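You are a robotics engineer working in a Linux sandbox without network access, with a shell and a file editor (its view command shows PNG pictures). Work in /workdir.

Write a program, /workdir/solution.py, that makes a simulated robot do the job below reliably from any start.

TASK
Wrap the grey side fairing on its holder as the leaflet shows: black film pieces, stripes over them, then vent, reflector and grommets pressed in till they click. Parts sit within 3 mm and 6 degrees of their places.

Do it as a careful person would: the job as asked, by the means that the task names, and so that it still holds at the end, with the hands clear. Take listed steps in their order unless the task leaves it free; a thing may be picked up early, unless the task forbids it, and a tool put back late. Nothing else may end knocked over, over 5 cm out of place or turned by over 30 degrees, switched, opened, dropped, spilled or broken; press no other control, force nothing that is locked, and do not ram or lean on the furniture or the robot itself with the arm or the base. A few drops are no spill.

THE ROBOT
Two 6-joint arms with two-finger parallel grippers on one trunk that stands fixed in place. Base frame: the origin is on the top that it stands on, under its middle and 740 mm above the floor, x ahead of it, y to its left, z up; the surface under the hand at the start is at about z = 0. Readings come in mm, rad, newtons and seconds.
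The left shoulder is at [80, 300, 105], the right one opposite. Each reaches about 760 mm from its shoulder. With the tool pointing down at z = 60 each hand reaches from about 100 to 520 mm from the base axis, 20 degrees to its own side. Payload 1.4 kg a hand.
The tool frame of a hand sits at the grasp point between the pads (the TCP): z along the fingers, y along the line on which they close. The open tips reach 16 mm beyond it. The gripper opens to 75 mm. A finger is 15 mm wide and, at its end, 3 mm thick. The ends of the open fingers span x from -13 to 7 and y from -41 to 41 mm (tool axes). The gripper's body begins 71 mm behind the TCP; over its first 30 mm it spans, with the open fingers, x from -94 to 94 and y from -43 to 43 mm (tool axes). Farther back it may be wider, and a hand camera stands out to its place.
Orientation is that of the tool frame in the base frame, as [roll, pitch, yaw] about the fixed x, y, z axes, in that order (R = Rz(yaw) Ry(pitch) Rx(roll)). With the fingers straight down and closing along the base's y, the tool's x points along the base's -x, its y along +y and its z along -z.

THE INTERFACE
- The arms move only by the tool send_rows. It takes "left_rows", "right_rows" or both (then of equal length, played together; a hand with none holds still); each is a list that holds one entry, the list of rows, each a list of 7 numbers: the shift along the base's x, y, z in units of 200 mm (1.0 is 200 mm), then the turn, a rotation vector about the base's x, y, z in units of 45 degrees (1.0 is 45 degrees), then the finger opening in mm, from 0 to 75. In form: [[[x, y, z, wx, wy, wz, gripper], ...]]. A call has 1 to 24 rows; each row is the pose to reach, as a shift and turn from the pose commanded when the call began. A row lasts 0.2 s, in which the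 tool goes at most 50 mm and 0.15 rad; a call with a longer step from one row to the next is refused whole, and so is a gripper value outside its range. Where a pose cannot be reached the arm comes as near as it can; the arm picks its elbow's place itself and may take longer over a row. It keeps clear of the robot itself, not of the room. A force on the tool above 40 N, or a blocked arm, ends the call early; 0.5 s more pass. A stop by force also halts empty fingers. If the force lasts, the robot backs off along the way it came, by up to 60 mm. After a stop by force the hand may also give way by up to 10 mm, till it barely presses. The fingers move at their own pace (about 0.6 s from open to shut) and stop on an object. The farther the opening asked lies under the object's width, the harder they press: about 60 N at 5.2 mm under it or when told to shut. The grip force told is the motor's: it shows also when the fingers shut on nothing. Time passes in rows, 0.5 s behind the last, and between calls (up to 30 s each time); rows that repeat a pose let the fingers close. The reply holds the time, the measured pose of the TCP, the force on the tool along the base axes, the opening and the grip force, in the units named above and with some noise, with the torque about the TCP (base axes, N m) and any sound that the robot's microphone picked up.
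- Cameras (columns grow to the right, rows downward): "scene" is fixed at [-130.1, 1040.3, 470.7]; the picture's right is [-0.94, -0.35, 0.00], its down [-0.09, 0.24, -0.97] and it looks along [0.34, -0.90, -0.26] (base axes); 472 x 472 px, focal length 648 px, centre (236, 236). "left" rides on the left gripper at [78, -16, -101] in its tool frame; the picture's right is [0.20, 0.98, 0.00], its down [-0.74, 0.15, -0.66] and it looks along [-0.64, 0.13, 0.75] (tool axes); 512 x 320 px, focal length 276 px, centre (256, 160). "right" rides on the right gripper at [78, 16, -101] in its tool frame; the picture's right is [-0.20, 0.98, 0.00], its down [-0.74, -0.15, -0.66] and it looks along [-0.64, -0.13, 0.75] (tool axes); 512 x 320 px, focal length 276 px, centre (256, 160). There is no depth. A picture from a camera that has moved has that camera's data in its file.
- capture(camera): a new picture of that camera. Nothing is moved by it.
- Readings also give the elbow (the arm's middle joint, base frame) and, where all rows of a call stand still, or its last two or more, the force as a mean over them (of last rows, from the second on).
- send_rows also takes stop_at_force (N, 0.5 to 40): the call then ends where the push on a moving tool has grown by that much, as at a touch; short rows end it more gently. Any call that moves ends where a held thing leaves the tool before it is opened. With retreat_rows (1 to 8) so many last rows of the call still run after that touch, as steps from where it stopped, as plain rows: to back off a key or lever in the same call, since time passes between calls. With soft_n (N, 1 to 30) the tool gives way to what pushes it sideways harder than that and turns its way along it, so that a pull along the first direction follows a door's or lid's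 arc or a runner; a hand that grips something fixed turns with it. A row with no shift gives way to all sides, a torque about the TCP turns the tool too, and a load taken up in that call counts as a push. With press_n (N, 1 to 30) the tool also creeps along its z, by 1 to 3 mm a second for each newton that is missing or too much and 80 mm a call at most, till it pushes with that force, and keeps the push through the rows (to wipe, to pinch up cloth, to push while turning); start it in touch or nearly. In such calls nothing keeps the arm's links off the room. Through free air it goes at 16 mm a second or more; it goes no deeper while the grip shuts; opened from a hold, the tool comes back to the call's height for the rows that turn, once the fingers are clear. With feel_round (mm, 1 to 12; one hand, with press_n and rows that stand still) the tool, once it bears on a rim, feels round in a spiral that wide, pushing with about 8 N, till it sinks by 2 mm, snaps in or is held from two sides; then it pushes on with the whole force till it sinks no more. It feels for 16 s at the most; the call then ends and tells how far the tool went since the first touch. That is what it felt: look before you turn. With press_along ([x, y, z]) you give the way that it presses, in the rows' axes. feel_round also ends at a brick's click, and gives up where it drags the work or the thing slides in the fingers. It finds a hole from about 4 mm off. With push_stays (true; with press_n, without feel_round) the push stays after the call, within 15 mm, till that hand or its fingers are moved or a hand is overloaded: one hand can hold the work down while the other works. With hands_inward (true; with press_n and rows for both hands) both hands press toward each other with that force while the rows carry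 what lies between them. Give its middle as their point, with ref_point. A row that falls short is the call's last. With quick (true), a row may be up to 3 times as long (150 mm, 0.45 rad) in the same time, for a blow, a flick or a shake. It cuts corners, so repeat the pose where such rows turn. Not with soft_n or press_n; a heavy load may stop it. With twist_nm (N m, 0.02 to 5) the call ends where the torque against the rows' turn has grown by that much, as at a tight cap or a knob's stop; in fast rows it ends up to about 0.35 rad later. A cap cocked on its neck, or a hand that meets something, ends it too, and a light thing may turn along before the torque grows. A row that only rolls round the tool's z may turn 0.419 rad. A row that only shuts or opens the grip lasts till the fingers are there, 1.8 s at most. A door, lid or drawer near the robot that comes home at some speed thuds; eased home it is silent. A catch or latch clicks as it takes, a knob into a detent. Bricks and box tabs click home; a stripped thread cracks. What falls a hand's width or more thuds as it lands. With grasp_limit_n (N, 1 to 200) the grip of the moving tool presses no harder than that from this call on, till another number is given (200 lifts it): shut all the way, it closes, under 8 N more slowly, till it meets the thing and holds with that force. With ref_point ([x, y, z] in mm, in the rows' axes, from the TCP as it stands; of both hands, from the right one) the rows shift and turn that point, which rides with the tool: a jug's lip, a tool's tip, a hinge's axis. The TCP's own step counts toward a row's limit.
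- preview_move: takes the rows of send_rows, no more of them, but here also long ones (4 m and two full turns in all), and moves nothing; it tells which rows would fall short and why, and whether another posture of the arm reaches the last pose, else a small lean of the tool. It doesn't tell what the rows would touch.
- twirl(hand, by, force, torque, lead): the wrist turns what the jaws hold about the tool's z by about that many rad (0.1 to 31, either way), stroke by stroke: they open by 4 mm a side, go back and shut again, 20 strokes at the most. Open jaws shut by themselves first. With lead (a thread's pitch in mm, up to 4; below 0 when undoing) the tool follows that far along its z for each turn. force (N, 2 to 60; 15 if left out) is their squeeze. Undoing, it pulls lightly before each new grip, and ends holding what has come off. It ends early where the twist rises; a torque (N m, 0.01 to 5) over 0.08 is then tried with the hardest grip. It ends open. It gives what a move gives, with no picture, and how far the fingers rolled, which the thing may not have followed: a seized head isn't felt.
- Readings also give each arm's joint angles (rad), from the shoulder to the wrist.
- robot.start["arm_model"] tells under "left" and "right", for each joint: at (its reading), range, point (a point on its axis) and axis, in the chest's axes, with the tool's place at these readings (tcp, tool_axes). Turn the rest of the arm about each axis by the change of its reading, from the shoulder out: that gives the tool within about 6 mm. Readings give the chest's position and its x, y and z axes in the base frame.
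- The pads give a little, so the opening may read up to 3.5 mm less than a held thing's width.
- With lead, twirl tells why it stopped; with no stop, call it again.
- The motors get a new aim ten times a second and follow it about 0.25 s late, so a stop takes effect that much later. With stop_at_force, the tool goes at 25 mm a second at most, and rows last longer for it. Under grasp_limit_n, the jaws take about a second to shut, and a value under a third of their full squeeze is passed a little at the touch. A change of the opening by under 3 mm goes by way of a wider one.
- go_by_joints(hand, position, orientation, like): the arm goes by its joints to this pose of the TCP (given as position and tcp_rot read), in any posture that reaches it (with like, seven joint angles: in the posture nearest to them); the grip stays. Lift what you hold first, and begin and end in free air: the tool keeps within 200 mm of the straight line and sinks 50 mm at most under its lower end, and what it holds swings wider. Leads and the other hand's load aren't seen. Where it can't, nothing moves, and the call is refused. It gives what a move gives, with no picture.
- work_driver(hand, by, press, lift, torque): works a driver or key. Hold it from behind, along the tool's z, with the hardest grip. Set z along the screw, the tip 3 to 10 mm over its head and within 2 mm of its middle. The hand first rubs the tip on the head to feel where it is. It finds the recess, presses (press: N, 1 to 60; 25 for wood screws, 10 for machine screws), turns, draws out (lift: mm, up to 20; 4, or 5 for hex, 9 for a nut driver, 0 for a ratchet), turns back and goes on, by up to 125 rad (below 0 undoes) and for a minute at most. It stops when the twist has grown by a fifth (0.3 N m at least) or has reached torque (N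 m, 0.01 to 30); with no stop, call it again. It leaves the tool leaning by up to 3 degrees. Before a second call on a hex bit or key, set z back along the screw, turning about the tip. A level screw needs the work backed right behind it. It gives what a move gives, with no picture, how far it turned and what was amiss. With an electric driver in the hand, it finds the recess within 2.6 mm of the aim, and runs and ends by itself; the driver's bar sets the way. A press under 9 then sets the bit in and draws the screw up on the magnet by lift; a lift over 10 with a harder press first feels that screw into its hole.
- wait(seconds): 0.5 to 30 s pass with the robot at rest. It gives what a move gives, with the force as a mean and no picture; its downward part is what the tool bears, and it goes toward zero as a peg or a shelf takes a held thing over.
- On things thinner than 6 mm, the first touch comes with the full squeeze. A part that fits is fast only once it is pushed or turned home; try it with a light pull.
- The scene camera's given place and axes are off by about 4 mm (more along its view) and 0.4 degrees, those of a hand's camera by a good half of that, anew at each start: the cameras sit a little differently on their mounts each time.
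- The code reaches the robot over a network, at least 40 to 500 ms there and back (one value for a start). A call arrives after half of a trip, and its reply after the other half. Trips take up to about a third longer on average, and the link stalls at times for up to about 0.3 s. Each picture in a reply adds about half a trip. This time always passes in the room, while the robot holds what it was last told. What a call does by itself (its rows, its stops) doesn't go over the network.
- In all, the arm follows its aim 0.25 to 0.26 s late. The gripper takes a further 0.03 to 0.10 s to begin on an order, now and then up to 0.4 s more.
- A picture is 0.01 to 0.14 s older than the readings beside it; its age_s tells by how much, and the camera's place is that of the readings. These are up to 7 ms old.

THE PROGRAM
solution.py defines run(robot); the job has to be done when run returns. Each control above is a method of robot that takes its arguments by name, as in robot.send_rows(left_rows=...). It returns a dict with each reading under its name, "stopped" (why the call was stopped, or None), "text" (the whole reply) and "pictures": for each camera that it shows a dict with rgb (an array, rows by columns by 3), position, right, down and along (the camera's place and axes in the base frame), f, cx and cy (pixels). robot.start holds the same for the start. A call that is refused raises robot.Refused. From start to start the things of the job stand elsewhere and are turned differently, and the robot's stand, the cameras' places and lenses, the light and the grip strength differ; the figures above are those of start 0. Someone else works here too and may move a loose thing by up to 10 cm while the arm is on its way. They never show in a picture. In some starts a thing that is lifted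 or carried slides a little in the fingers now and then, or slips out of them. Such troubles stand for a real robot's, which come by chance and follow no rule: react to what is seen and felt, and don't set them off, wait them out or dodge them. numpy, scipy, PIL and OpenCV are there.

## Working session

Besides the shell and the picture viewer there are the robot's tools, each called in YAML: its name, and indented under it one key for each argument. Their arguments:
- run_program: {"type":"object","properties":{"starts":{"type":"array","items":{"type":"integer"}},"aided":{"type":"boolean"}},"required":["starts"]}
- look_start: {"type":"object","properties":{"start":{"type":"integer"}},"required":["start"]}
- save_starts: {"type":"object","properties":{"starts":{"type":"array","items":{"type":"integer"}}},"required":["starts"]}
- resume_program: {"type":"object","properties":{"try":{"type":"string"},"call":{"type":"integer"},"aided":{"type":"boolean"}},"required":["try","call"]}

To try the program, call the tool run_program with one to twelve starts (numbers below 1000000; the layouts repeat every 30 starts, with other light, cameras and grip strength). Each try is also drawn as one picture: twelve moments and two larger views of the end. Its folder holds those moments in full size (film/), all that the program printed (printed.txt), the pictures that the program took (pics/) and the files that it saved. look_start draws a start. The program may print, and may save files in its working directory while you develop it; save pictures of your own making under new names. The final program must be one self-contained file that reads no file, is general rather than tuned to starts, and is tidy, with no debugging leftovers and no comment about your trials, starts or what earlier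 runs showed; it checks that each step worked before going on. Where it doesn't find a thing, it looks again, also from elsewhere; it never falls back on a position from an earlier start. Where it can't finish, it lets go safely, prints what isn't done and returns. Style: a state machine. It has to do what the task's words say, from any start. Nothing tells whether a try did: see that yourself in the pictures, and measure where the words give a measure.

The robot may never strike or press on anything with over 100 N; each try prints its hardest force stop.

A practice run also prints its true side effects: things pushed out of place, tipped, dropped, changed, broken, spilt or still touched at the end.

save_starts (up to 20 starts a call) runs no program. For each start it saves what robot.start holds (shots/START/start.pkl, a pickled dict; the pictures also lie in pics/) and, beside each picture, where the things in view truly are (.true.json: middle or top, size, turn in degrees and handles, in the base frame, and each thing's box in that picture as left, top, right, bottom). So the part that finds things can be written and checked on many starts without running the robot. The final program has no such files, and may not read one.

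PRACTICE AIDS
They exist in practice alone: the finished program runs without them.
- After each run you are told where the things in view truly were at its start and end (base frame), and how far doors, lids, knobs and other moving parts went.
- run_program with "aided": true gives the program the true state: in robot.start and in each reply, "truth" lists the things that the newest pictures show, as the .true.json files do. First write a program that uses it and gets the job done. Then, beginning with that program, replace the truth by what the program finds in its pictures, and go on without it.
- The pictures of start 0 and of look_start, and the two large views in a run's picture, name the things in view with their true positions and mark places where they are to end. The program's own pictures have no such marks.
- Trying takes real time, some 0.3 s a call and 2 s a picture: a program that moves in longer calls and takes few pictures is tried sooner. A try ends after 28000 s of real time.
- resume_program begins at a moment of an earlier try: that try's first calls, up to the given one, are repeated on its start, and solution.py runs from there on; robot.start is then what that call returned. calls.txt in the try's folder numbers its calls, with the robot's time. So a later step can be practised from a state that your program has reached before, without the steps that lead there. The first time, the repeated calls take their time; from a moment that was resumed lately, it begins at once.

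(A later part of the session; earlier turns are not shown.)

```bash
cd /workdir; cat src/d_things.py; cat src/e_robot.py
```

```text
# ---------------------------------------------------------------------- shapes of the things

# The fairing's frame: x from nose to tail, y away from the robot, z up from the bench.
TOP = np.array([(-58.6, -13.9, 42), (43.2, -13.9, 42), (43.2, 19.8, 42), (-58.6, 19.8, 42)])
RIM = np.array([(-136.2, 9.4, 25.0), (-95.9, -38.0, 33.8), (-86.4, -49.3, 30.0), (39.6, -57.1, 27.3),
                (74.8, -39.0, 33.5), (105.5, -23.2, 25.2), (95.2, 42.8, 28.0), (77.1, 45.2, 32.9),
                (-40.5, 61.1, 27.2), (-85.9, 36.5, 36.0)])
FOOT = RIM[[0, 2, 3, 5, 6, 8]] * (1, 1, 0) + (0, 0, 13)
FACETS = {'near': np.vstack([TOP[0], RIM[1:5], TOP[1]]), 'tail': np.vstack([TOP[1], RIM[4:8], TOP[2]]),
          'far': np.vstack([TOP[2], RIM[7:], TOP[3]]), 'nose': np.vstack([TOP[3], RIM[9], RIM[:2], TOP[0]])}
SLOT = np.array([(-50.4, -3.2, 42), (7.5, -7.2, 42), (7.5, 12.7, 42), (-50.4, 8.7, 42)])
REFLECTOR_HOLE = vec(27.35, 2.77, 42)
LUG_HOLES = np.array([(29.4, 68.3, 24.1), (122.05, 10.5, 24.1), (-52.4, -68.0, 24.1)])
TRAY = np.array([(-1, -1, 0), (1, -1, 0), (1, 1, 0), (-1, 1, 0)]) * (148, 94, 0) + (0, 0, 20)


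def plane_through(polygon):
    normal = unit(np.cross(polygon, np.roll(polygon, -1, 0)).sum(0))
    return np.r_[normal, normal @ polygon.mean(0)]


def wall(a, b):
    normal = unit(np.cross(b - a, Z))
    return np.r_[normal, normal @ a]


def inset(polygon, margin):
    walls = np.array([wall(a, b) for a, b in sides(polygon)])
    return np.array([np.r_[np.linalg.solve([u[:2], v[:2]], [u[3] - margin, v[3] - margin]), 0]
                     for u, v in zip(np.roll(walls, 1, 0), walls)])


FAIRING = Solid([plane_through(face) for face in (TOP, *FACETS.values())] + [wall(a, b) for a, b in sides(FOOT)])


# A film that juts out this far begins to hang down.
BENDING_LENGTH = 48


class Film:
    """A film piece. Its frame lies in its middle, with x pointing away from the tab.

    target is its place on the fairing and on_liner its place on its hand's liner block. It bends
    like a chain of plates. The fingertips reach to x = held on the first plate, hinge before its end.
    A shape of the film is its shift (x, y) and heading from the target, its sideways lean, and
    the slopes of its plates.
    """

    def __init__(self, name, hand, facet, lane, kind=DARK_GREY, stripe=None):
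        self.name, self.hand, self.facet, self.kind = name, hand, facet, kind
        plane = plane_through(FACETS[facet])
        self.target = frame(FACETS[facet].mean(0), SIDE[hand] * X, plane[:3])
        if stripe is None:
            outline = inset(apply(inv(self.target), FACETS[facet]) * (1, 1, 0), 1.5)
            middle = (outline.min(0) + outline.max(0)) / 2
            self.outline, self.target = outline - middle, self.target @ shift(middle)
        else:
            x, y, length, slant = stripe
            self.target[:3, 3] = x, y, (plane[3] - plane[:2] @ (x, y)) / plane[2]
            self.outline = np.array([(u * (length - abs(slant)) / 2 + v * slant / 2, 6 * v, 0)
                                     for u, v in ((-1, -1), (1, -1), (1, 1), (-1, 1))])
        self.length = np.ptp(self.outline[:, 0])
        self.on_liner = shift([self.length / 2 - 108, lane, 70.5])
        self.wide, self.broad = stripe is None, np.ptp(self.outline[:, 1]) > 55
        self.joints = np.linspace(-0.5, 0.5, max(4, round(self.length / 23.5)) + 1) * self.length
        self.held = min(self.joints[1] - 5.5, self.joints[0] + 14)
        self.hinge, self.free = self.joints[1] - self.held, self.length / 2 - self.held
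        self.tip = vec(self.length / 2, np.mean(self.span(self.length / 2 - 1)), 0)

    def span(self, x):
        """From where to where in y the film reaches at x."""
        ys = [a[1] + (b[1] - a[1]) * (x - a[0]) / (b[0] - a[0]) for a, b in sides(self.outline)
              if (a[0] <= x) != (b[0] <= x)]
        return min(ys), max(ys)

    def hold(self, edge):
        """Where the tab is pinched: in its middle, or near its edge (+1 or -1 in y) if it is wide."""
        low, high = self.span(self.held - 4)
        return vec(self.held, (low + high) / 2 + edge * max((high - low) / 2 - 12, 0), 0)

    def line(self, slopes):
        """How far the end of each plate is ahead of and below the hold."""
        lengths = np.diff(np.r_[self.held, self.joints[1:]])
        return np.cumsum(np.c_[np.cos(slopes), np.sin(slopes)] * lengths[:, None], 0)

    @functools.lru_cache(None)
    def droop(self, pitch, height=np.inf):
        """The plates' slopes when the tab is held at this pitch and height over a surface."""
        link = self.joints[1] - self.joints[0]
        widths, hinges = (vec(*(np.ptp(self.span(x)) for x in self.joints[1:-1] + off)) for off in (link / 2, 0.01))

        def slopes(bends):
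            return pitch + np.r_[0, np.cumsum(bends)]

        def energy(bends):
            down = self.line(slopes(bends))[:, 1]
            return ((BENDING_LENGTH / link) ** 3 * hinges @ bends ** 2 - widths @ (down[1:] + down[:-1]) / link
                    + 10 * (np.maximum(down - height, 0) ** 2).sum())

        return slopes(minimize(energy, np.r_[-pitch, np.zeros(len(hinges) - 1)]).x)

    def bent(self, shape, points):
        """Where points of the film are, in the target's frame, when it has that shape."""
        x, y, heading, lean, *slopes = shape
        back, up = (np.interp(points[..., 0], self.joints,
                              np.r_[np.cumsum((np.diff(self.joints) * part(slopes))[::-1])[::-1], 0])
                    for part in (np.cos, np.sin))
        points = np.stack([np.maximum(points[..., 0], self.length / 2) - back, points[..., 1] + lean * up, up], -1)
        return apply(shift([x, y, 0]) @ turn(Z, heading), points)

    def plates(self):
        """Points on the outline of each plate."""
        return np.array([[(x, y, 0) for x in np.linspace(a + 0.1, b - 0.1, 4) for y in self.span(x)]
                         for a, b in zip(self.joints, self.joints[1:])])

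    def spots(self, spacing, margin):
        """Points all over the film, row after row from the tab on."""
        ends = vec(margin - self.length / 2), vec(self.length / 2 - margin)
        points = []
        for k, x in enumerate(ends[0] + np.r_[0, spaced(*ends, spacing)] * (ends[1] - ends[0])):
            low, high = self.span(x)
            half = max((high - low) / 2 - margin, 0)
            ys = (low + high) / 2 + (np.linspace(-half, half, 1 + int(np.ceil(2 * half / spacing))) if half > 3 else 0)
            points += [(x, y, 0) for y in np.atleast_1d(ys)[::(-1) ** k]]
        return np.array(points)


FILMS = [Film('long film', 'right', 'near', 74.2),
         Film('tapered film', 'left', 'far', -74.2),
         Film('pointed film', 'left', 'nose', 8.2),
         Film('short film', 'right', 'tail', -5.9),
         Film('red stripe', 'left', 'far', 84.5, RED, (-5.1, 33.0, 80, -10)),
         Film('teal stripe', 'right', 'near', -84.4, TEAL, (-10.6, -27.15, 102, 10))]

# A liner block's frame: x from the edge with the tabs to the back, z up from the bench.
LINER = np.array([(-1, -1, 0), (1, -1, 0), (1, 1, 0), (-1, 1, 0)]) * (82.3, 102.5, 0) + (0, 0, 70)


def lathe(*rings):
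    """The corners of a round convex body with these (radius, z) rings."""
    circle = apply(turn(Z, np.arange(20) * np.pi / 10), X)
    return np.vstack([radius * circle + z * Z for radius, z in rings])


def slab(*corner_pairs):
    """The corners of a convex body: each (x, y, z) and its mirror image in y."""
    return np.vstack([corner_pairs, np.multiply(corner_pairs, (1, -1, 1))])


class Part:
    """A kind of press-in part. Its frame lies under its head, with the peg along -z.

    The first of its convex pieces is the one that the pads hold, at the height grip_at.
    """

    def __init__(self, name, pieces, places, grip_at, lens=False, bore=0):
        self.name, self.pieces, self.places, self.grip_at = name, pieces, places, grip_at
        self.lens, self.bore = lens, bore
        points = np.vstack(pieces)
        self.low, self.high = points.min(0), points.max(0)
        self.middle, self.radius = (self.low + self.high) / 2, norm(self.high - self.low) / 2
        self.points, self.depth = points, -self.low[2]
        self.round = self.high[0] < 1.2 * self.high[1]
        if self.round:
            tilts = [(heading, tilt, 0) for tilt in range(0, 181, 18)
                     for heading in 360 * spaced([0], [360 * np.sin(deg(tilt))], 18)]
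        else:
            tilts = itertools.product(range(0, 360, 10), [0], range(0, 360, 30))
        self.attitudes = np.array([turn(Z, a) @ turn(Y, b) @ turn(X, c) for a, b, c in deg(list(tilts))])

    def edges(self, view, pose):
        edges = Edges.outline(self.pieces, [DARK] * len(self.pieces), view, pose)
        sight = unit(apply(inv(pose), view.eye))[2]
        if self.lens and sight > 0:
            return Edges.join([edges[edges.points[:, 2] < 6.3], Edges.outline(self.pieces[-1:], [ORANGE], view, pose)])
        if self.bore and abs(sight) > 0.5:
            return Edges.join([edges, Edges.circle((self.high if sight > 0 else self.low) * Z, self.bore, DARK, 10)])
        return edges


LOUVRES = [slab((x - 3, w, 2.1), (x + 3, w, 2.1), (x + 1.4, w, 11.9), (x + 2.1, w, 11.9))
           for x, w in np.linspace((-24.2, 5.6), (23.8, 9.2), 7)]
VENT = Part('vent', [*np.roll(LOUVRES, 4, 0),
    slab((-32.4, 9.6, 0), (-32.4, 9.6, 2.1), (32.4, 13.9, 0), (32.4, 13.9, 2.1)),
    slab((-28, 5.3, 0), (-28, 5.3, -7), (28, 9.3, 0), (28, 9.3, -7))], {'vent': SLOT.mean(0)}, 7)
REFLECTOR = Part('reflector', [lathe((11.9, 0), (11.9, 6.3)), lathe((3, 0), (3, -9)),
                               lathe((11.1, 6.4), (11.1, 9), (9, 11))], {'reflector': REFLECTOR_HOLE}, 3.5, lens=True)
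GROMMET = Part('grommet', [lathe((9.3, 0), (9.3, 8.4), (8, 9.6)), lathe((5.5, 0), (5.5, -6.2), (4.3, -7.4))],
               {f'grommet {k + 1}': hole for k, hole in enumerate(LUG_HOLES)}, 4.5, bore=2.5)
PARTS = [VENT, REFLECTOR, GROMMET]


# --------------------------------------------------------------------------------- the robot

SHUT, AJAR, WIDE = 0, 8, 75
# Solids that only stand for things that may be there.
VAGUE = ('unknown', 'clutter')
DEAD_BAND = deg(0.2)
STIFFNESS = vec(80, 80, 80, 10, 10, 10)
# How far an arm's errors may go: joint zeros, joint sag per N m, and shift and tilt of base and camera.
ERROR_SPREAD = np.r_[deg([1.5, 2, 3, 3, 3, 4]), deg([0.001, 0.3, 0.4, 1, 1.5, 1]),
                     6, 6, 4, deg([0.6, 0.8, 0.001]), 0.01, 0.01, 0.01, deg([0.25] * 3)]


class Trouble(Exception):
    """A step did not work."""


def camera_pose(picture):
    return frame(vec(*picture['position']), vec(*picture['right']), vec(*picture['along']))


def first_that(costs, works, limit=600):
    """Index of the cheapest candidate for which works(indices) is true, or None."""
    order = np.argsort(costs)[:limit]
    order = order[np.isfinite(costs[order])]
    for begin in range(0, len(order), 24):
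        batch = order[begin:begin + 24]
        good = works(batch)
        if good.any():
            return batch[good.argmax()]
    return None


def shortest_way(stops, free):
    """Some of the stops, from the first to the second, such that free(a, b) holds for each leg; or None."""
    costs = norm(stops[:, None] - stops) ** 2
    checked = functools.lru_cache(None)(lambda a, b: free(stops[a], stops[b]))
    for _ in range(150):
        following = dijkstra(costs, indices=1, return_predecessors=True)[1]
        if following[0] < 0:
            break
        chain = [0]
        while chain[-1] != 1:
            chain.append(following[chain[-1]])
        blocked = [(a, b) for a, b in zip(chain, chain[1:]) if not checked(a, b)]
        for a, b in blocked:
            costs[a, b] = costs[b, a] = np.inf
        if not blocked:
            way = [0]
            while way[-1] != 1:
                way.append(next(b for b in chain[::-1] if checked(way[-1], b)))
            return stops[way]
    return None


def gap(centres, radii, others, other_radii):
    """The least distance between two sets of balls, with some allowance."""
    squares = ((centres ** 2).sum(-1)[..., None] + (others ** 2).sum(-1)[..., None, :]
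               - 2 * centres @ np.swapaxes(others, -1, -2))
    return (np.sqrt(np.maximum(squares, 0)) - radii[:, None] - other_radii).min((-1, -2)) - 5


class Arm:
    """One arm. Joint angles q are always the motors' readings; tool poses are the true ones."""

    def __init__(self, robot, hand, bench):
        self.robot, self.hand, self.bench = robot, hand, bench
        self.errors = np.zeros(len(ERROR_SPREAD))
        self.other = None
        self.load, self.claim, self.heard = np.zeros((0, 4)), [], ''
        self.take_in(robot.start)
        self.aim, self.grip = self.tcp, self.opening
        picture = robot.start['pictures'][hand]
        self.told_mount = self.mount = TIP_TO_TCP @ inv(self.tcp) @ camera_pose(picture)
        self.focal, self.wood = picture['f'], WOOD * np.median(picture['rgb'])
        self.random = np.random.default_rng(0)

    def take_in(self, reply):
        self.reply = reply
        self.tcp = shift(reply[self.hand + '_position'])
        self.tcp[:3, :3] = Rotation.from_euler('xyz', reply[self.hand + '_tcp_rot']).as_matrix()
        self.q = joints_for(self.hand, self.tcp @ inv(TIP_TO_TCP))
        self.opening = reply[self.hand + '_opening']
        self.force = vec(*reply[self.hand + '_ft_force'])

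    # Where the arm truly is.

    def _bend(self, q, errors):
        return errors[..., :6] + errors[..., 6:12] * gravity_torques(self.hand, q)

    def _base(self, errors):
        foot = shift(shoulder(self.hand) * (1, 1, 0))
        return foot @ nudge(errors[..., 12:18]) @ inv(foot)

    def links(self, q, errors=None):
        errors = self.errors if errors is None else errors
        base = self._base(errors)
        return [base @ link for link in link_poses(self.hand, q + self._bend(q, errors))]

    def camera(self, q, errors=None):
        errors = self.errors if errors is None else errors
        return self.links(q, errors)[-1] @ nudge(errors[..., 18:]) @ self.mount

    @property
    def tool(self):
        return self.links(self.q)[-1]

    def solve(self, tool):
        q = bent = joints_for(self.hand, inv(self._base(self.errors)) @ tool)
        for _ in range(3):
            q = bent - self._bend(q, self.errors)
        return q

    # What is in the way.

    def balls(self, q, opening, shape=gripper_balls):
        """Centres and radii of balls that cover the arm, the gripper and what it holds."""
        links = self.links(q)
        hand = np.vstack([shape(self.hand, opening), self.load])
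        centres = [apply(links[int(link)], centre)[..., None, :]
                   for link, centre in zip(ARM_BALLS[:, 0], ARM_BALLS[:, 1:4])]
        return np.concatenate(centres + [apply(links[-1], hand[:, :3])], -2), np.r_[ARM_BALLS[:, 4], hand[:, 3]]

    def room(self, q, opening=None, touching=(), alone=False):
< truncated lines 316-345 >
... 12 * np.maximum(0.15 - slack, 0) + np.maximum(4 - room, 0) / 3, np.inf)

    def route(self, goal, opening):
        """Joint angles along a free way to the goal."""
        def leg(a, b):
            return a + spaced(a, b, 0.06)[:, None] * (b - a)

        def free(a, b):
            q = leg(a, b)
            from_ends = np.minimum(norm(q - self.q), norm(q - goal))
            return (self.room(q, opening) > np.minimum(least + 40 * from_ends, 12)).all()

        ends = self.room(np.array([self.q, goal]), opening)
        least = min(ends[np.isfinite(ends)], default=0) - 1
        if free(self.q, goal):
            return leg(self.q, goal)
        stops = self.q + self.random.uniform(-0.3, 1.3, (900, 1)).clip(0, 1) * (goal - self.q)
        stops += self.random.normal(0, 1, stops.shape) * self.random.uniform(0.04, 0.55, (len(stops), 1))
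        way = shortest_way(np.vstack([self.q, goal, stops[self.room(stops, opening) > 14]]), free)
        if way is None:
            raise Trouble(f'the {self.hand} arm finds no free way')
        return np.vstack([leg(a, b) for a, b in zip(way, way[1:])])

    # Moving.

    def send(self, tcps, grip, gradually=False, **options):
        """Plays TCP poses as the motors count them; tells whether all of them were played."""
        rows = []
        for a, b in zip([self.aim, *tcps], tcps):
            length = max(norm(place(b) - place(a)) / 48, norm(rotvec(b @ inv(a))) / 0.145)
            rows.extend(between(a, b, spaced([0], [length], 1)))
        grips = np.linspace(self.grip if gradually else grip, grip, len(rows) + 1)[1:].clip(SHUT, WIDE)
        for begin in range(0, len(rows), 24):
            part = np.array(rows[begin:begin + 24])
            steps = np.c_[(place(part) - place(self.aim)) / 200, rotvec(part @ inv(self.aim)) / deg(45),
                          grips[begin:begin + 24]]
            reply = self.robot.send_rows(**{self.hand + '_rows': [steps.tolist()]}, **options)
            self.take_in(reply)
            self.other.take_in(reply)
            self.aim, self.grip = part[-1], steps[-1, 6]
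            self.heard += str(reply.get('heard', ''))
            if reply['stopped'] or 'out of reach' in reply['text']:
                self.aim = self.tcp
                return False
        return True

    def play(self, path, grip=None, in_air=True, **options):
        """Goes through these joint angles, a row for each, leading each joint by its dead band."""
        if joint_room(path).min() < 0:
            raise Trouble(f'a pose is out of reach of the {self.hand} arm')
        lead, previous = self._lead()
        rows = []
        for q in path:
            lead, previous = np.clip(lead + 3 * (q - previous), -DEAD_BAND, DEAD_BAND), q
            rows.append(q + lead)
        tcps = link_poses(self.hand, np.array(rows))[-1] @ TIP_TO_TCP
        done = self.send(tcps, self.grip if grip is None else grip, **options)
        if done and in_air:
            reached = link_poses(self.hand, self.q + lead)[-1] @ TIP_TO_TCP
            self.aim = between(self.aim, reached, 0.5 if norm(place(reached) - place(self.aim)) < 6 else 1.0)
        return done

    def _lead(self):
        """How far the command leads the joints now, and where it means them to be."""
        command = joints_for(self.hand, self.aim @ inv(TIP_TO_TCP))
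        lead = np.clip(command - self.q, -DEAD_BAND, DEAD_BAND)
        return lead, command - lead

    def follow(self, path, pace=40, rest=0, **options):
        """Goes through these joint angles at pace mm a row, and rests for some rows."""
        path = np.vstack([self._lead()[1], path])
        tcps = link_poses(self.hand, path)[-1] @ TIP_TO_TCP
        steps = np.maximum(norm(np.diff(place(tcps), axis=0)) / pace,
                           norm(rotvec(tcps[1:] @ inv(tcps[:-1]))) / min(0.12, pace / 200))
        clock = np.r_[0, np.cumsum(steps + 1e-6)]
        ticks = np.r_[spaced([0], clock[-1:], 1), np.ones(rest)] * clock[-1]
        return self.play(np.stack([np.interp(ticks, clock, angles) for angles in path.T], 1), **options)

    def glide(self, *tools, **options):
        """Goes in straight lines through the tool poses."""
        return self.follow(self.solve(line_through([self.tool, *tools])), **options)

    def travel(self, tool, grip=None, **options):
        """Goes to the tool pose by a free way."""
        widest = max(self.opening, self.grip if grip is None else grip)
        if not self.follow(self.route(self.solve(tool), widest), grip=grip, **options):
            raise Trouble(f'the {self.hand} arm was stopped on its way')

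    def settle(self, tool, within, tries=4):
        """Corrects the tool's place until it is that near to the pose."""
        for _ in range(tries):
            if norm(place(self.tool) - place(tool)) < within:
                break
            self.glide(tool, pace=5, rest=2)

    def set_grip(self, grip, **options):
        """Opens or shuts the fingers; a stop halts them, so they are then told again."""
        for _ in range(3):
            if self.send([self.aim] * 2, grip, **options):
                break

    @contextlib.contextmanager
    def carrying(self, points, radius=0):
        """Counts balls round these points of the tool's frame as a part of the arm."""
        self.load = np.c_[points, np.full(len(points), radius)]
        try:
            yield
        finally:
            self.load = np.zeros((0, 4))

    # Looking.

    def view_of(self, picture):
        rgb = picture['rgb'].astype(np.float32)
        wood = wood_colour(rgb)
        self.wood = self.wood if wood is None else wood
        q = joints_for(self.hand, camera_pose(picture) @ inv(self.told_mount))
        view = View(rgb, self.wood, self.focal, self.camera(q))
        view.q, view.tool, view.opening = q, self.links(q)[-1], self.opening
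        view.cover([apply(view.tool, p) for p in finger_pieces(self.opening) + [corners(*GRIPPER_BODY)]], 5)
        other = self.other
        view.cover([apply(other.tool, p) for p in finger_pieces(other.opening)], 5)
        centres, radii = other.balls(other.q, other.opening)
        ball = unit(corners(-np.ones(3), np.ones(3)))
        ball = 1.1 * np.vstack([ball, np.eye(3), -np.eye(3)])
        view.cover([c + r * ball for c, r in zip(centres, radii) if r > 10], 2)
        return view

    def snap(self):
        return self.view_of(self.robot.capture(camera=self.hand)['pictures'][self.hand])

    def hides(self, points, eyes):
        """Which points this arm hides from each of the eyes."""
        centres, radii = self.balls(self.q, self.opening)
        sight = (eyes[:, None] - points)[:, :, None]
        off = centres - points[:, None]
        along = np.clip((off * sight).sum(-1) / (sight ** 2).sum(-1), 0, 1)
        return (norm(off - along[..., None] * sight) < radii + 4).any(-1)

    def viewpoint(self, points, distance, toward, grip, wrist=(0, 0), stiffness=0.3):
        """A free tool pose from which the camera, looking about toward, sees the points best."""
        target = points.mean(0)
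        away, around = (a[7:] for a in grid(deg([0, 10, 20, 32, 45]), deg(np.arange(0, 360, 45))))
        axes = frame(np.zeros(3), vec(0.3, 0.9, 0.1), toward) @ turn(Z, around) @ turn(X, away)
        eyes = target - distance * axes[:, :3, 2]
        hidden = self.bench.hides(points, eyes[:, None], VAGUE) | self.other.hides(points, eyes)
        which, roll, scale, row = grid(np.flatnonzero(hidden.mean(1) < 0.5), deg(np.arange(0, 360, 15)),
                                       (1, 0.87, 0.75, 1.2), (65, 110))
        ray = frame(np.zeros(3), X, np.c_[0 * row, row - HEIGHT / 2, 0 * row + self.focal])
        eyes = target + scale[:, None] * (eyes[which] - target)
        cameras = shift(eyes) @ axes[which] @ turn(Z, roll) @ inv(ray)
        blank = View(np.zeros((1, 1, 3)), WOOD, self.focal, self.mount)
        blank.cover(finger_pieces(grip) + [corners(*GRIPPER_BODY)], 10)
        tools = cameras @ inv(self.mount)
        missed = (hidden[which] | ~blank.shows(apply(inv(tools), points), 20)).mean(1)
        q = joints_for(self.hand, tools)
        costs = (8 * missed + away[which] / deg(20) + 6 * abs(scale - 1)
                 + stiffness * (2 * abs(q[:, 4] - wrist[0]) + abs(q[:, 5] - wrist[1])))
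        return self.choose(tools, np.where(missed < 0.5, costs, np.inf), 12, grip)

    def look_at(self, points, distance, toward, grip=WIDE, **options):
        """Goes to such a viewpoint and takes a picture; None if there is none."""
        tool = self.viewpoint(points, distance, toward, grip, **options)
        if tool is None:
            return None
        self.travel(tool, grip, rest=2)
        return self.snap()

    # Pressing.

    def fingertips_on(self, points, normal):
        """Free tool poses that set the shut fingertips on these points of a surface, or None."""
        lean, around, roll = grid(deg([0, 15, 30, 45]), deg(np.arange(0, 360, 30)), deg(np.arange(0, 360, 20)))
        attitude = frame(np.zeros(3), X, -normal) @ turn(Z, around) @ turn(Y, -lean) @ turn(Z, roll)
        outer = points[np.unique(np.r_[points[:, :2].argmin(0), points[:, :2].argmax(0)])]
        q = self.solve(shift(np.vstack([outer + 3 * normal, outer + 22 * normal]))[:, None] @ attitude)
        slack = joint_room(q).min(0)
        costs = lean / deg(15) + 5 * np.maximum(0.3 - slack, 0) + 0.15 * norm(q[0] - self.q)

        def works(chosen):
            room = self.room(q[:, chosen].reshape(-1, 6), SHUT, ('fairing', 'clutter'))
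            return room.reshape(len(q), -1).min(0) > 5

        best = first_that(np.where(slack > 0.11, costs, np.inf), works)
        return None if best is None else shift(points) @ attitude[best]

    def push(self, force, rows=3):
        """Pushes with this force on what the tool touches; with no force, just stops pushing."""
        return self.play(np.tile(self.q + self.give(self.q, force), (rows, 1)), in_air=False)

    def give(self, q, force):
        """How far the command must lie beyond the joint angles for the fingertips to exert the force."""
        links = self.links(q)
        levers = [np.cross(link[..., :3, :3] @ axis, place(links[-1]) - place(link))
                  for link, axis in zip(links, JOINT_AXES)]
        return np.stack(levers, -1).swapaxes(-1, -2) @ force / 1000 / STIFFNESS

    def pecks(self, tools, normal, force):
        """For each tool pose on a surface, the joint angles of rows that press there and lift off again."""
        above, touching = (self.solve(shift(height * normal) @ tools) for height in (7, 1.5))
        pressing = [touching + self.give(touching, -share * force * normal) for share in (0.3, 1, 1)]
        return np.stack([above, touching, *pressing, touching, above], 1)

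    def lag(self):
        """How far the fingertips are held back from where the command would bring them."""
        return place(self.links(self._lead()[1])[-1]) - place(self.tool)


class Bench:
    """What stands on the bench, as far as it is known."""

    def __init__(self):
        self.solids = {'bench': Solid([(0, 0, 1, 0)]), 'pole': Solid.box((-200, -60, 0), (55, 60, 900)),
                       'unknown': Solid([(0, 0, 1, 125)]), 'clutter': Solid([(0, 0, 1, 24)]),
                       'back': Solid([(-0.92, 0, 0.39, -480)])}

    def distance(self, points, but=()):
        return np.min([solid.distance(points) for name, solid in self.solids.items() if name not in but], 0)

    def hides(self, points, eye, but=()):
        return np.any([solid.hides(points, eye) for name, solid in self.solids.items() if name not in but], 0)

    def blank_out(self, view, level):
        """Covers in the view what stands above the level, and the arms' feet."""
        pixels = np.dstack(np.meshgrid(np.arange(2, WIDTH, 4), np.arange(2, HEIGHT, 4)))
        hidden = self.hides(view.on_level(pixels, level), view.eye, VAGUE)
        view.covered |= cv2.dilate(np.kron(hidden, np.ones((4, 4))).astype(np.uint8), np.ones((5, 5)))
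        view.cover([shoulder(hand) + corners((-45, -105, -105), (45, 105, -100)) for hand in SIDE], 3)
        return view

    def set_fairing(self, pose):
        """Enters the fairing and the fixtures round its holder."""
        for name, solid in (('fairing', FAIRING), ('holder', Solid.box((-148, -94, 0), (148, 94, 20))),
                            ('board', Solid.box((-156, 129, 0), (134, 185, 16))),
                            ('back', Solid([(0, -0.87, 0.5, -213)])),
                            ('rack', Solid.box((458, -75, 0), (600, 210, 20))),
                            ('panels', Solid.box((472, -5, 0), (600, 155, 125))),
                            ('rolls', Solid.box((250, 300, 0), (700, 500, 450)))):
            self.solids[name] = solid.at(pose)

    def set_block(self, hand, pose):
        self.solids[hand + ' block'] = Solid.box((-84, -105, 0), (84, 105, 71)).at(pose)


class Calibration:
    """Finds the errors of both arms, and where the fairing is, from all fits to the fairing."""

    def __init__(self, arms):
        self.arms, self.sightings, self.fairing = arms, {arm: [] for arm in arms}, None

    def add(self, arm, view, fit):
        noise = np.diag(np.r_[[0.6] * 3, [deg(0.2)] * 3] ** 2)
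        trust = np.linalg.cholesky(np.linalg.inv(np.linalg.inv(fit.info + 1e-4 * np.eye(6)) + noise)).T
        self.sightings[arm].append((view.q, inv(fit.pose) @ view.camera, trust))
        if self.fairing is None:
            self.fairing = frame(place(fit.pose) * (1, 1, 0), fit.pose[:3, 0], Z)
        for _ in range(3):
            self.improve()

    def improve(self):
        size = len(ERROR_SPREAD)
        spread = np.r_[ERROR_SPREAD, ERROR_SPREAD, 100, 100, 0.5]
        state = np.r_[self.arms[0].errors, self.arms[1].errors, 0, 0, 0] / spread
        normal, pull = np.eye(len(state)), -state
        for k, arm in enumerate(self.arms):
            if not self.sightings[arm]:
                continue
            q, seen, trust = map(np.array, zip(*self.sightings[arm]))
            own = np.r_[k * size + np.arange(size), -3, -2, -1]
            trials = (state[own] + 1e-4 * np.eye(size + 4, size + 3, -1))[:, None] * spread[own]
            fairing = self.fairing @ self._slide(trials[..., size:])
            misses = step_of(seen @ inv(arm.camera(q, trials[..., :size])) @ fairing)
            misses = np.einsum('nij,tnj->tni', trust, misses)
            misses = (misses / np.sqrt(1 + norm(misses[0]) / 8)[:, None]).reshape(len(trials), -1)
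            slopes = (misses[1:] - misses[0]) / 1e-4
            normal[np.ix_(own, own)] += slopes @ slopes.T
            pull[own] -= slopes @ misses[0]
        state = (state + np.linalg.solve(normal, pull)) * spread
        self.arms[0].errors, self.arms[1].errors = state[:size], state[size:-3]
        self.fairing = self.fairing @ self._slide(state[-3:])

    @staticmethod
    def _slide(step):
        return shift(step * (1, 1, 0)) @ turn(Z, step[..., 2])
```

```bash
cd /workdir; cat src/f_find.py src/g_cell.py src/j_job.py hook.py x_film.py build.py lg.sh
```

```text
# ---------------------------------------------------------------------------- finding things

FREE = vec(30, 30, 30, 0.15, 0.15, 0.15)
NEARLY_KNOWN = vec(3, 3, 2, 0.015, 0.015, 0.015)


def step_up(value, level, width):
    return np.clip((value - level) / width + 0.5, 0, 1)


def whiteness(light, warm, red):
    return 2 * step_up(light, 0.75, 0.3) * step_up(-np.hypot(warm, red), -0.22, 0.12) - 1


def finger_edges(view, pose):
    pieces = finger_pieces(view.opening)
    edges = Edges.outline(pieces, [DARK_GREY] * len(pieces), view, pose)
    return edges[edges.points[:, 2] > -50]


def fairing_edges(view, pose, done):
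    """The edges that the fairing shows when the things in done are on it."""
    eye = apply(inv(pose), view.eye)
    rim, foot = Edges.polygon(RIM, GREY, 4), Edges.polygon(FOOT, GREY, 4)
    several = [rim[rim.facing(eye) < 0], foot[foot.facing(eye) > 0.1]]
    wrapped = {film.facet for film in FILMS if film.name in done}
    for name, facet in FACETS.items():
        if name not in wrapped:
            several.append(Edges.line(facet[-1], facet[0], CREASE, 4))
            if not wrapped:
                several.append(Edges.line(facet[0], facet[1], CREASE, 4))
    for film in FILMS[:4]:
        if film.name in done:
            edges = Edges.polygon(film.outline, DARK, 4).at(done[film.name])
            several.append(edges[edges.points[:, 2] > 41])
    openings = [Edges.circle(hole, 5.4, WOODEN) for k, hole in enumerate(LUG_HOLES) if f'grommet {k + 1}' not in done]
    if 'vent' not in done:
        openings += [Edges.polygon(SLOT, DARK, 3), Edges.circle(REFLECTOR_HOLE, 3.3, DARK)]
    edges = Edges.join(several + [e[e.facing(eye) > -0.1] for e in openings])
    return edges[~FAIRING.hides(edges.points, eye)]


def fit_fairing(view, guess, done, spread=FREE, reaches=(10, 7, 5, 3, 2, 2)):
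    """The fairing's pose in the view, or None."""
    fit = Fit([view], lambda v, pose: fairing_edges(v, pose, done), guess, spread, reaches)
    return fit if fit.found >= 45 and fit.share > 0.62 else None


def spot_fairing(view, low, high):
    """Looks for the grey fairing on its wooden holder in this area."""
    pose, score = match_plan(view, 28, low, high, lambda light, warm, red: 1 - 2 * step_up(warm, 0.22, 0.15),
                             [(TRAY * 1.1, -0.6), (FOOT, 1)], deg(np.arange(-120, -59, 5)))
    return fit_fairing(view, pose, (), reaches=(16, 12, 10, 7, 5, 3, 2, 2)) if score > 0.3 else None


def fit_block(view, guess, films, spread=FREE, reaches=(10, 7, 5, 3, 2, 2)):
    """The pose of a liner block that bears these films, or None."""
    border = Edges.polygon(LINER, BRIGHT, 4)
    several = []
    for film in films:
        low, high = film.span(-83 - film.on_liner[0, 3]) + film.on_liner[1, 3]
        border = border[(border.points[:, 0] > -80) | (abs(border.points[:, 1] - (low + high) / 2) > (high - low) / 2 + 3)]
        edges = Edges.polygon(film.outline, film.kind, 3).at(film.on_liner)
        several.append(edges[edges.points[:, 0] > -80])
    edges = Edges.join([border] + several)
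    fit = Fit([view], lambda v, pose: edges, guess, spread, reaches)
    return fit if fit.found >= 50 and fit.share > 0.7 else None


def spot_block(view, films, low, high):
    """Looks for a liner block that bears these films in this area."""
    pattern = [(LINER * 1.22, -0.7), (LINER, 1)] + [(apply(f.on_liner, f.outline), -1) for f in films]
    pose, score = match_plan(view, 70, low, high, whiteness, pattern, deg(np.arange(-60, 61, 4)))
    return fit_block(view, pose, films, reaches=(14, 10, 7, 5, 3, 2, 2)) if score > 0.3 else None


def fit_film(view, film, target, expected):
    """The shape, near the expected one, of a film whose far end rests on the fairing; or None."""
    slopes = expected[4:]
    flat = Edges.polygon(film.outline, film.kind, 2)
    flat = flat[flat.points[:, 0] > (film.held if slopes.any() else -np.inf)]
    height = np.r_[0, 0, 0, 0, np.diff(film.joints) * np.cos(slopes)]
    prior = (np.diag(np.r_[10, 15, 0.2, 0.04, 0.03, np.where(slopes[1:] > 0.02, 0.07, 0.02)] ** -2.0)
             + np.outer(height, height) / 2.5 ** 2)

    def placed(shape, points):
        return apply(target, film.bent(shape, points))

    def fitted(shape):
        for reach in (10, 7, 5, 3, 2, 2):
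            edges = flat[view.shows(placed(shape, flat.points))]
            if len(edges) < 20:
                return 0, 0, shape
            points, along, outward = (placed(shape, edges.points + 0.3 * way) for way in (0, edges.along, edges.outward))
            seen = Edges(points, unit(along - points), unit(outward - points), edges.kinds)
            normal, misses, found = search_edges(view, seen, reach)
            moved = view.project(np.array([placed(shape + step, edges.points) for step in 1e-3 * np.eye(len(shape))]))
            rates = 1e3 * ((moved - view.project(points)) * normal).sum(-1).T
            step, _, count = best_step(rates, misses, found, reach, prior * 2.5, shape - expected)
            shape = shape + step
        return count, count / len(edges), shape

    swings = np.arange(-21, 22, 7) / film.free
    count, share, shape = max((fitted(expected + np.r_[x, -film.held * swing, swing, 0, 0 * slopes])
                               for x in (0, -7, 7) for swing in swings), key=lambda fit: fit[0])
    return shape if count >= 20 and share > 0.55 else None


def part_colours(view):
    """For each pixel, how much it looks like black plastic, and how much like the reflector's lens."""
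    light, warm, red = view.colours()
    return (step_up(-light, -0.5, 0.14) * step_up(-warm, -0.33, 0.14),
            step_up(warm, 0.88, 0.2) * step_up(-red / np.maximum(warm, 0.1), -0.615, 0.04))


def spot_parts(view):
    """Blobs that may be loose parts: for each its place, its kind and how unlike that kind it is."""
    spots = []
    black, orange = part_colours(view)
    blocked = cv2.dilate(view.covered, np.ones((3, 3)), borderValue=1)
    for mask, kinds in ((black, ((VENT, 70, 30), (GROMMET, 22, 19))), (orange, ((REFLECTOR, 23, 20),))):
        mask = cv2.morphologyEx(((mask > 0.5) & (view.covered == 0)).astype(np.uint8), cv2.MORPH_OPEN, np.ones((3, 3)))
        for outline in cv2.findContours(mask, cv2.RETR_EXTERNAL, cv2.CHAIN_APPROX_NONE)[0]:
            centre, size, _ = cv2.minAreaRect(outline)
            point = view.on_level(vec(*centre) + 0.5, 11)
            size = (np.sort(size)[::-1] + 1) * view.depth(point) / view.focal
            doubt, kind = min(((abs(np.log(size / usual)).sum(), kind) for kind, *usual in kinds), key=lambda k: k[0])
            doubt += 0.25 * blocked[outline[:, 0, 1], outline[:, 0, 0]].any()
            if doubt < 1.1 and view.depth(point) < 520:
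                spots.append((point, kind, doubt))
    return spots


def match_part(view, part, near, attitudes, reach):
    """For each attitude of the part: how well it matches within reach of a point, and on which ray."""
    scale = 1.2 * view.focal / view.depth(near)
    half, wander = int(part.radius / 1.2) + 4, int(reach / 1.2)
    cells = np.arange(-half - wander, half + wander + 1)
    centre = view.project(near)
    black, orange = part_colours(view)
    evidence = (2 * np.dstack([black, orange, np.maximum(black, orange * part.lens)]) - 1) * (view.covered == 0)[..., None]
    evidence[[0, -1]] = evidence[:, [0, -1]] = 0
    patch = sample(evidence.astype(np.float32), centre + scale * np.dstack(np.meshgrid(cells, cells)))
    scores, rays = [], []
    for attitude in attitudes:
        pose, drawing = shift(near) @ attitude @ shift(-part.middle), np.zeros((6 * half + 3,) * 2 + (3,), np.float32)
        paints = [(piece, (1, 0, 0)) for piece in part.pieces]
        if part.lens:
            paints = (paints[:-1] + [(part.pieces[-1], (0, 1, 0))])[::1 if apply(inv(pose), view.eye)[2] > 0 else -1]
        for piece, paint in paints:
            fill(drawing, 3 * ((view.project(apply(pose, piece)) - centre) / scale + half + 0.5), paint)
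        kernel = cv2.resize(drawing, None, fx=1 / 3, fy=1 / 3, interpolation=cv2.INTER_AREA)
        inside = kernel.sum(-1)
        kernel[..., 2] = inside - cv2.dilate(inside, np.ones((3, 3)), iterations=3)
        _, score, _, spot = cv2.minMaxLoc(cv2.matchTemplate(patch, kernel / abs(kernel).sum(), cv2.TM_CCORR))
        scores.append(score)
        rays.append(view.ray(centre + scale * (vec(*spot) - wander)))
    return np.array(scores), np.array(rays)


def fit_jointly(views, part, pose, tilt):
    """Fits the part in views whose cameras may each be a little off."""
    views = [copy.copy(view) for view in views]
    for _ in range(2):
        for view in views:
            alone = Fit([view], part.edges, pose, (4, 4, 4, 1e-4, 1e-4, 1e-4), (8, 5, 3))
            view.camera = shift(place(pose) - place(alone.pose)) @ view.camera
        fit = Fit(views, part.edges, pose, (2, 2, 2, tilt, tilt, 0.1), (4, 3, 2))
        pose = fit.pose
    return fit


def recognise(views, part, near):
    """The pose of such a part near a point, from views in different directions, or None."""
    def match(attitudes, reach):
        scores, rays = map(np.array, zip(*(match_part(view, part, near, attitudes, reach) for view in views)))
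        across = np.eye(3) - rays[..., None] * rays[..., None, :]
        pull = sum(a @ view.eye for a, view in zip(across, views)) + 0.01 * near
        return scores.mean(0), np.linalg.solve(across.sum(0) + 0.01 * np.eye(3), pull[..., None])[..., 0]

    scores, middles = match(part.attitudes[::3], 24)
    near = middles[scores.argmax()]
    scores, middles = match(part.attitudes, 8)
    upright = part.attitudes[:, 2, 2] > 0.99
    best = (0.55, None)
    for k in [*np.argsort(-scores * upright)[:1 + 2 * (not part.round)], *np.argsort(-scores * ~upright)[:5]]:
        if scores[k] > 0.45:
            pose = shift(middles[k]) @ part.attitudes[k] @ shift(-part.middle)
            fit = fit_jointly(views, part, pose, 0.02 if upright[k] else 0.15)
            best = max(best, (fit.share + 0.06 * upright[k], fit.pose), key=lambda b: b[0])
    return best[1]


def fit_part(view, part, guess, spread, reaches=(12, 9, 6, 4, 3, 2)):
    """The part's pose in the view, or None."""
    fit = Fit([view], part.edges, guess, spread, reaches)
    return fit if fit.found >= 14 and fit.share > 0.55 else None


# ------------------------------------------------------------------------- the bench as a whole

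class Cell:
    """The robot at its bench, and what it knows of the things there."""

    def __init__(self, robot):
        self.bench = Bench()
        self.arms = {hand: Arm(robot, hand, self.bench) for hand in SIDE}
        left, right = self.arms.values()
        left.other, right.other = right, left
        self.calibration = Calibration([left, right])
        self.blocks = {}
        self.done = {}
        self.search = Search(self)

    @property
    def fairing(self):
        return self.calibration.fairing

    def park(self, arm):
        side = SIDE[arm.hand]
        ahead, x, y, z = grid([0.55, 0.75], [330, 290, 370], [380, 440, 320], [210, 250, 290])
        tools = frame(np.c_[x, side * y, z], -X, np.c_[ahead, 0 * x + 0.15 * side, 0 * x - 0.82])
        tool = arm.choose(tools, np.arange(len(tools), dtype=float), 15)
        if tool is None:
            raise Trouble(f'the {arm.hand} arm finds no place to wait')
        if norm(place(tool) - place(arm.tool)) > 10:
            arm.travel(tool)

    def sight_fairing(self, arm, view, search=False):
        """Fits the fairing in the view and calibrates with it; gives the fit or None."""
        fit = None if self.fairing is None else fit_fairing(view, self.fairing, self.done)
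        if fit is None and search:
            fit = spot_fairing(view, (100, -420), (520, 320))
        if fit is not None:
            self.calibration.add(arm, view, fit)
            self.bench.set_fairing(self.fairing)
        return fit

    def find_fairing(self, arm):
        for y in (-50, -190, 90, -50):
            guess = shift([300, y, 0]) @ turn(Z, deg(-90)) if self.fairing is None else self.fairing
            view = arm.look_at(apply(guess, RIM + 2 * Z), 390, vec(0.45, -0.3 * SIDE[arm.hand] + y / 1000, -0.85),
                               AJAR)
            if view is not None and self.sight_fairing(arm, view, search=True):
                return
        raise Trouble('the fairing is not to be seen')

    def calibrate(self, arm):
        """Finds the camera's true mount from the fingers, and the arm's errors from views of the fairing."""
        side = SIDE[arm.hand]
        views = [arm.view_of(arm.robot.start['pictures'][arm.hand])]
        views[0].opening = arm.robot.start[arm.hand + '_opening']
        self.find_fairing(arm)
        for toward, wrist in (((0.5, -0.3, -0.8), (0, 0)), ((0.1, -0.5, -0.85), (-0.4, 0.8)),
                              ((0.6, -0.1, -0.8), (0.6, -0.2)), ((0.7, -0.55, -0.5), (0, -1.2)),
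                              ((0.2, -0.8, -0.55), (-0.6, 1.5)), ((0.5, -0.6, -0.6), (-0.7, -0.4)),
                              ((0.3, -0.2, -0.9), (0.3, 0.6)), ((0.6, -0.4, -0.7), (0.3, -0.7))):
            view = arm.look_at(apply(self.fairing, RIM + 2 * Z), 280, vec(*toward) * (1, side, 1), AJAR,
                               wrist=side * vec(*wrist), stiffness=1.5)
            if view is not None and self.sight_fairing(arm, view, search=True):
                views.append(view)
        if len(views) < 5:
            raise Trouble(f'the {arm.hand} camera sees the fairing too badly')
        for view in views:
            view.camera = arm.told_mount
            view.covered[:] = 0
        fit = Fit(views, finger_edges, np.eye(4), (2, 2, 2, 1e-4, 1e-4, 1e-4), (9, 6, 4, 2, 2))
        arm.mount = inv(fit.pose) @ arm.told_mount
        for _ in range(3):
            self.calibration.improve()
        self.bench.set_fairing(self.fairing)

    def films_on(self, hand):
        return [film for film in FILMS if film.hand == hand and film.name not in self.done]

    def set_block(self, hand, pose):
        self.blocks[hand] = pose
        self.bench.set_block(hand, pose)

    def find_block(self, arm):
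        side = SIDE[arm.hand]
        around = self.blocks.get(arm.hand, shift(place(self.fairing) + (115, 320 * side, 0)))
        for aside, toward in (((0, 0, 0), (0.5, 0, -0.85)), ((-70, -60 * side, 0), (0.3, -0.2 * side, -0.9)),
                              ((0, 90 * side, 0), (0.6, 0.1 * side, -0.8))):
            view = arm.look_at(apply(around, LINER + 3 * Z) + aside, 300, vec(*toward))
            fit = view and spot_block(view, self.films_on(arm.hand), place(around) - 220, place(around) + 220)
            if fit:
                middle = apply(fit.pose, 70 * Z)
                self.set_block(arm.hand, frame(middle * (1, 1, 0), fit.pose[:3, 0], Z))
                return
        raise Trouble(f'the {arm.hand} liner block is not to be seen')

    def survey(self):
        for arm in self.arms.values():
            up = shift(75 * Z) @ arm.tool
            outward = unit(np.cross(Z, place(up) - shoulder(arm.hand)))
            arm.glide(frame(place(up), up[:3, 0], apply(turn(outward, deg(-20)), -Z)))
        self.park(self.arms['right'])
        for arm in self.arms.values():
            self.calibrate(arm)
            self.park(arm)
        for arm in self.arms.values():
            self.find_block(arm)
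            self.park(arm)
        del self.bench.solids['unknown']


# ----------------------------------------------------------------------------------- the job

class Job:
    """The state machine. A state is a method that returns the next state."""

    def __init__(self, robot):
        self.cell = Cell(robot)
        self.queue = ([FilmWork(self.cell, film) for film in FILMS]
                      + [PartWork(self.cell, part) for part in PARTS for _ in part.places])
        self.state = self.survey

    def survey(self):
        self.cell.survey()
        return self.next_piece

    def next_piece(self):
        self.work = self.queue.pop(0) if self.queue else None
        return self.finish if self.work is None else self.work.begin

    def finish(self):
        for arm in self.cell.arms.values():
            self.cell.park(arm)
        self.queue = None

    def step(self):
        self.state = self.state() or self.next_piece

    def run(self):
        while self.queue is not None:
            self.step()


def run(robot):
    Job(robot).run()
# ---- dev hook (not in the final program)
import pickle as _pk, sys as _sys, time as _time, traceback as _tb, types as _ty, io as _io
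np.set_printoptions(precision=2,suppress=True,linewidth=200)
_REC=[]; _LOG=open('log.txt','w',buffering=1); _N=[0]; _CK={}
def log(*a): print(f'[{_N[0]}]',*a,file=_LOG)
class _Robot:
    def __init__(s,r): s.r=r; s.start=r.start; s.Refused=r.Refused; _REC.append(('start',{},r.start))
    def __getattr__(s,name):
        def call(**k):
            o=getattr(s.r,name)(**k); _REC.append((name,k,o)); _N[0]+=1
            if name!='capture':
                extra=[l for l in o['text'].split('\n') if l and not l.startswith(('stops so far','t:','left_','right_','chest','left joints','right joints'))]
                if extra and name!='preview_move': log('  !',name,[a for a in k if 'rows' in a],' | '.join(extra)[:300])
            return o
        return call
class _P(_pk.Pickler):
    def persistent_id(s,o):
        if isinstance(o,_Robot): return 'robot'
        if isinstance(o,Film): return ('film',FILMS.index(o))
        if isinstance(o,type) and globals().get(o.__name__) is o and o is not Rotation: return ('class',o.__name__)
        if isinstance(o,Part): return ('part',PARTS.index(o))
def _dump(o): b=_io.BytesIO(); _P(b).dump(o); return b.getvalue()
def _load(b,robot):
    class U(_pk.Unpickler):
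        def persistent_load(s,p): return robot if p=='robot' else FILMS[p[1]] if p[0]=='film' else PARTS[p[1]] if p[0]=='part' else globals()[p[1]]
    return U(_io.BytesIO(b)).load()
def dev(main):
    def run(robot):
        t=_time.process_time()
        try: main(_Robot(robot))
        except Exception: log(_tb.format_exc()); print('DEV CRASH')
        finally: log('cpu',_time.process_time()-t); _pk.dump(_REC,open('rec.pkl','wb')); _pk.dump(_CK,open('ck.pkl','wb'))
    return run
def watch(owner,name,say):
    f=getattr(owner,name) if not isinstance(owner,dict) else owner[name]
    def g(*a,**k):
        r=f(*a,**k); say(r,*a,**k); return r
    g.__name__=name
    if isinstance(owner,dict): owner[name]=g
    else: setattr(owner,name,g)
def _st(T): return step_of(T)*[1,1,1,57.3,57.3,57.3]
_fit0=Fit.__init__
def _fit(s,views,e,pose,spread,reaches):
    _fit0(s,views,e,pose,spread,reaches); log('   fit',_sys._getframe(1).f_code.co_name,f'{s.found}/{s.seen}',_st(inv(pose)@s.pose))
Fit.__init__=_fit
def make_job(robot):
    if not RESUME: return Job(robot)
    ck=_pk.load(open(f'/workdir/runs/{RESUME[0]}/ck.pkl','rb')); _N[0]=RESUME[1]
    return _load(ck[RESUME[1]],robot)
def drive(job,stop=lambda name,piece: False):
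    _JOB[:]=[job]
    while job.queue is not None:
        name,piece=job.state.__name__,getattr(job.state.__self__,'name','')
        _CK[_N[0]]=_dump(job)
        if name!='steer': log('STATE',name,piece,'t',job.cell.arms['left'].reply['t'])
        if stop(name,piece): break
        job.step()
watch(FilmWork,'plan',lambda r,s: log('plan',s.name,'edge',s.edge,'pitch',np.degrees(s.pitches).round(),'roll',np.sign(s.rolls),'skew %.0f'%np.degrees(s.skew),'side',s.side))
def _meas(r,s,v,ex):
    if not r: log('measure FAILED'); return
    f=s.film; h=f.hold(s.edge); ta=f.bent(s.shape,f.tip)-f.bent(ex,f.tip); tb=f.bent(s.shape,h)-f.bent(ex,h)
    if not ex[4:].any(): log('FINAL',s.name,'x y deg',s.shape[:3]*(1,1,57.3),'corner %.1f'%norm(f.bent(s.shape,f.outline)-f.outline).max()); return
    log('meas L%.2f r%d'%(LEVELS[s.level],s.repeats),'tip %5.1f %5.1f'%tuple(ta[:2]),'tab %5.1f %5.1f %5.1f'%tuple(tb),'hd %4.1f'%np.degrees(s.shape[2]),'sl %2.0f'%np.degrees(s.shape[-1]),'off',s.offset.round(1),'skew %.0f'%np.degrees(s.skew),'F' if s.fairing is not s.cell.fairing else '-')
watch(FilmWork,'measure',_meas)
def _blk(s,spread,f=FilmWork.see_block):
    a=s.tools()[PINCHING]; r=f(s,spread); b=s.tools()[PINCHING]; B=s.cell.blocks[s.holder.hand][:3,:3]
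    log('see_block',r,'moved',(place(b)-place(a))@B,'tool off',(place(s.holder.tool)-place(b))@B); return r
FilmWork.see_block=_blk
watch(FilmWork,'dab',lambda r,s,a,tools: log('dab',a.hand,len(tools),'off',(place(a.tool)-place(tools[-1]))@(s.cell.fairing@s.lying)[:3,:3],'lean %.0f'%np.degrees(np.arccos(-tools[0][:3,2]@(s.cell.fairing@s.lying)[:3,2])),'force',a.force))
_LAG=[]
watch(Arm,'lag',lambda r,s: _LAG.append(int(round(norm(r)))) if _sys._getframe(2).f_code.co_name=='peel' else None)
watch(FilmWork,'peel',lambda r,s: (log('lags',_LAG),_LAG.clear()))
def variant():
    import os,re
    log('cwd',os.getcwd()); m=re.search(r'start(\d+)',os.getcwd())
    if m and not RESUME: return int(m.group(1))//30
    for k in range(100):
        try: os.mkdir(f'/workdir/cnt/{k}'); return k
        except FileExistsError: pass
def half_survey(c,hand):
    for arm in c.arms.values():
        up = shift(75 * Z) @ arm.tool; outward = unit(np.cross(Z, place(up) - shoulder(arm.hand)))
        arm.glide(frame(place(up), up[:3, 0], apply(turn(outward, deg(-20)), -Z)))
    arm=c.arms[hand]; c.park(arm.other); c.calibrate(arm); c.find_block(arm); del c.bench.solids['unknown']
watch(Search,'examine',lambda r,s,part,p: log('examine',part.name,p.round(),None if r is None else (place(r).round(1),'tilt %.0f'%np.degrees(np.arccos(min(1,r[2,2]))))))
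watch(Search,'scan',lambda r,s,a,b: log('scan unseen',s.unseen.sum(),[(x[1].name[0],*x[0][:2].round().astype(int).tolist(),round(float(x[2]),1)) for x in s.blobs]))
watch(PartWork,'plan',lambda r,s: log('plan',s.name,s.arm.hand,s.hole,'pick z',(s.pose@s.grasp)[:3,2],'x',(s.pose@s.grasp)[:3,0],'place z',(s.goal@s.grasp)[:3,2],'x',(s.goal@s.grasp)[:3,0],place(s.goal).round()))
watch(PartWork,'in_hand',lambda r,s,v: log('in_hand',r,'tips',place(s.grasp),'z',s.grasp[:3,2],'opening',s.arm.opening))
_JOB=[]
def _pushlog(r,s,f,*a,**k):
    w=_JOB[0].work
    if f.any(): log('push',f[2],'force',s.force,'part-goal',place(inv(w.goal)@s.tool@inv(w.grasp)),'op',s.opening,s.heard)
watch(Arm,'push',_pushlog)
watch(PartWork,'probe',lambda r,s,o: log('probe',o[:2],'->',r,'turn',np.degrees(rotvec(inv(s.goal)@s.arm.tool@inv(s.grasp))),'F',s.arm.force,s.arm.heard))

@dev
def run(robot):
    global SPACING
    job=make_job(robot); v=variant()%3
    SPACING=18
    if not RESUME: job.queue=[job.queue[i] for i in ((0,5,3),(1,4,2),(2,3,0))[v]]
    drive(job)
"""build.py [final | dev x_foo.py [RUN CALL]]"""
import glob,sys
src=''.join(open(f).read() for f in sorted(glob.glob('/workdir/src/*.py'))).rstrip()+'\n'
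open('/workdir/core.py','w').write(src)
a=sys.argv
if len(a)>1:
    res=f'RESUME={(a[3],int(a[4])) if len(a)>4 else None}\n'
    open('/workdir/solution.py','w').write(src if a[1]=='final' else src+'\n\n'+res+open('/workdir/hook.py').read()+'\n'+open(a[2]).read())
#!/bin/bash
# lg.sh RUN from-call [pattern to drop]
awk -v a=${2:-0} '/^\[[0-9]+\]/{n=substr($1,2)+0} n>=a' runs/$1/log.txt | grep -v -E "${3:- fit }|^  File|^    |STATE (next|begin)|^$|cpu" | cut -c1-${W:-170}
```

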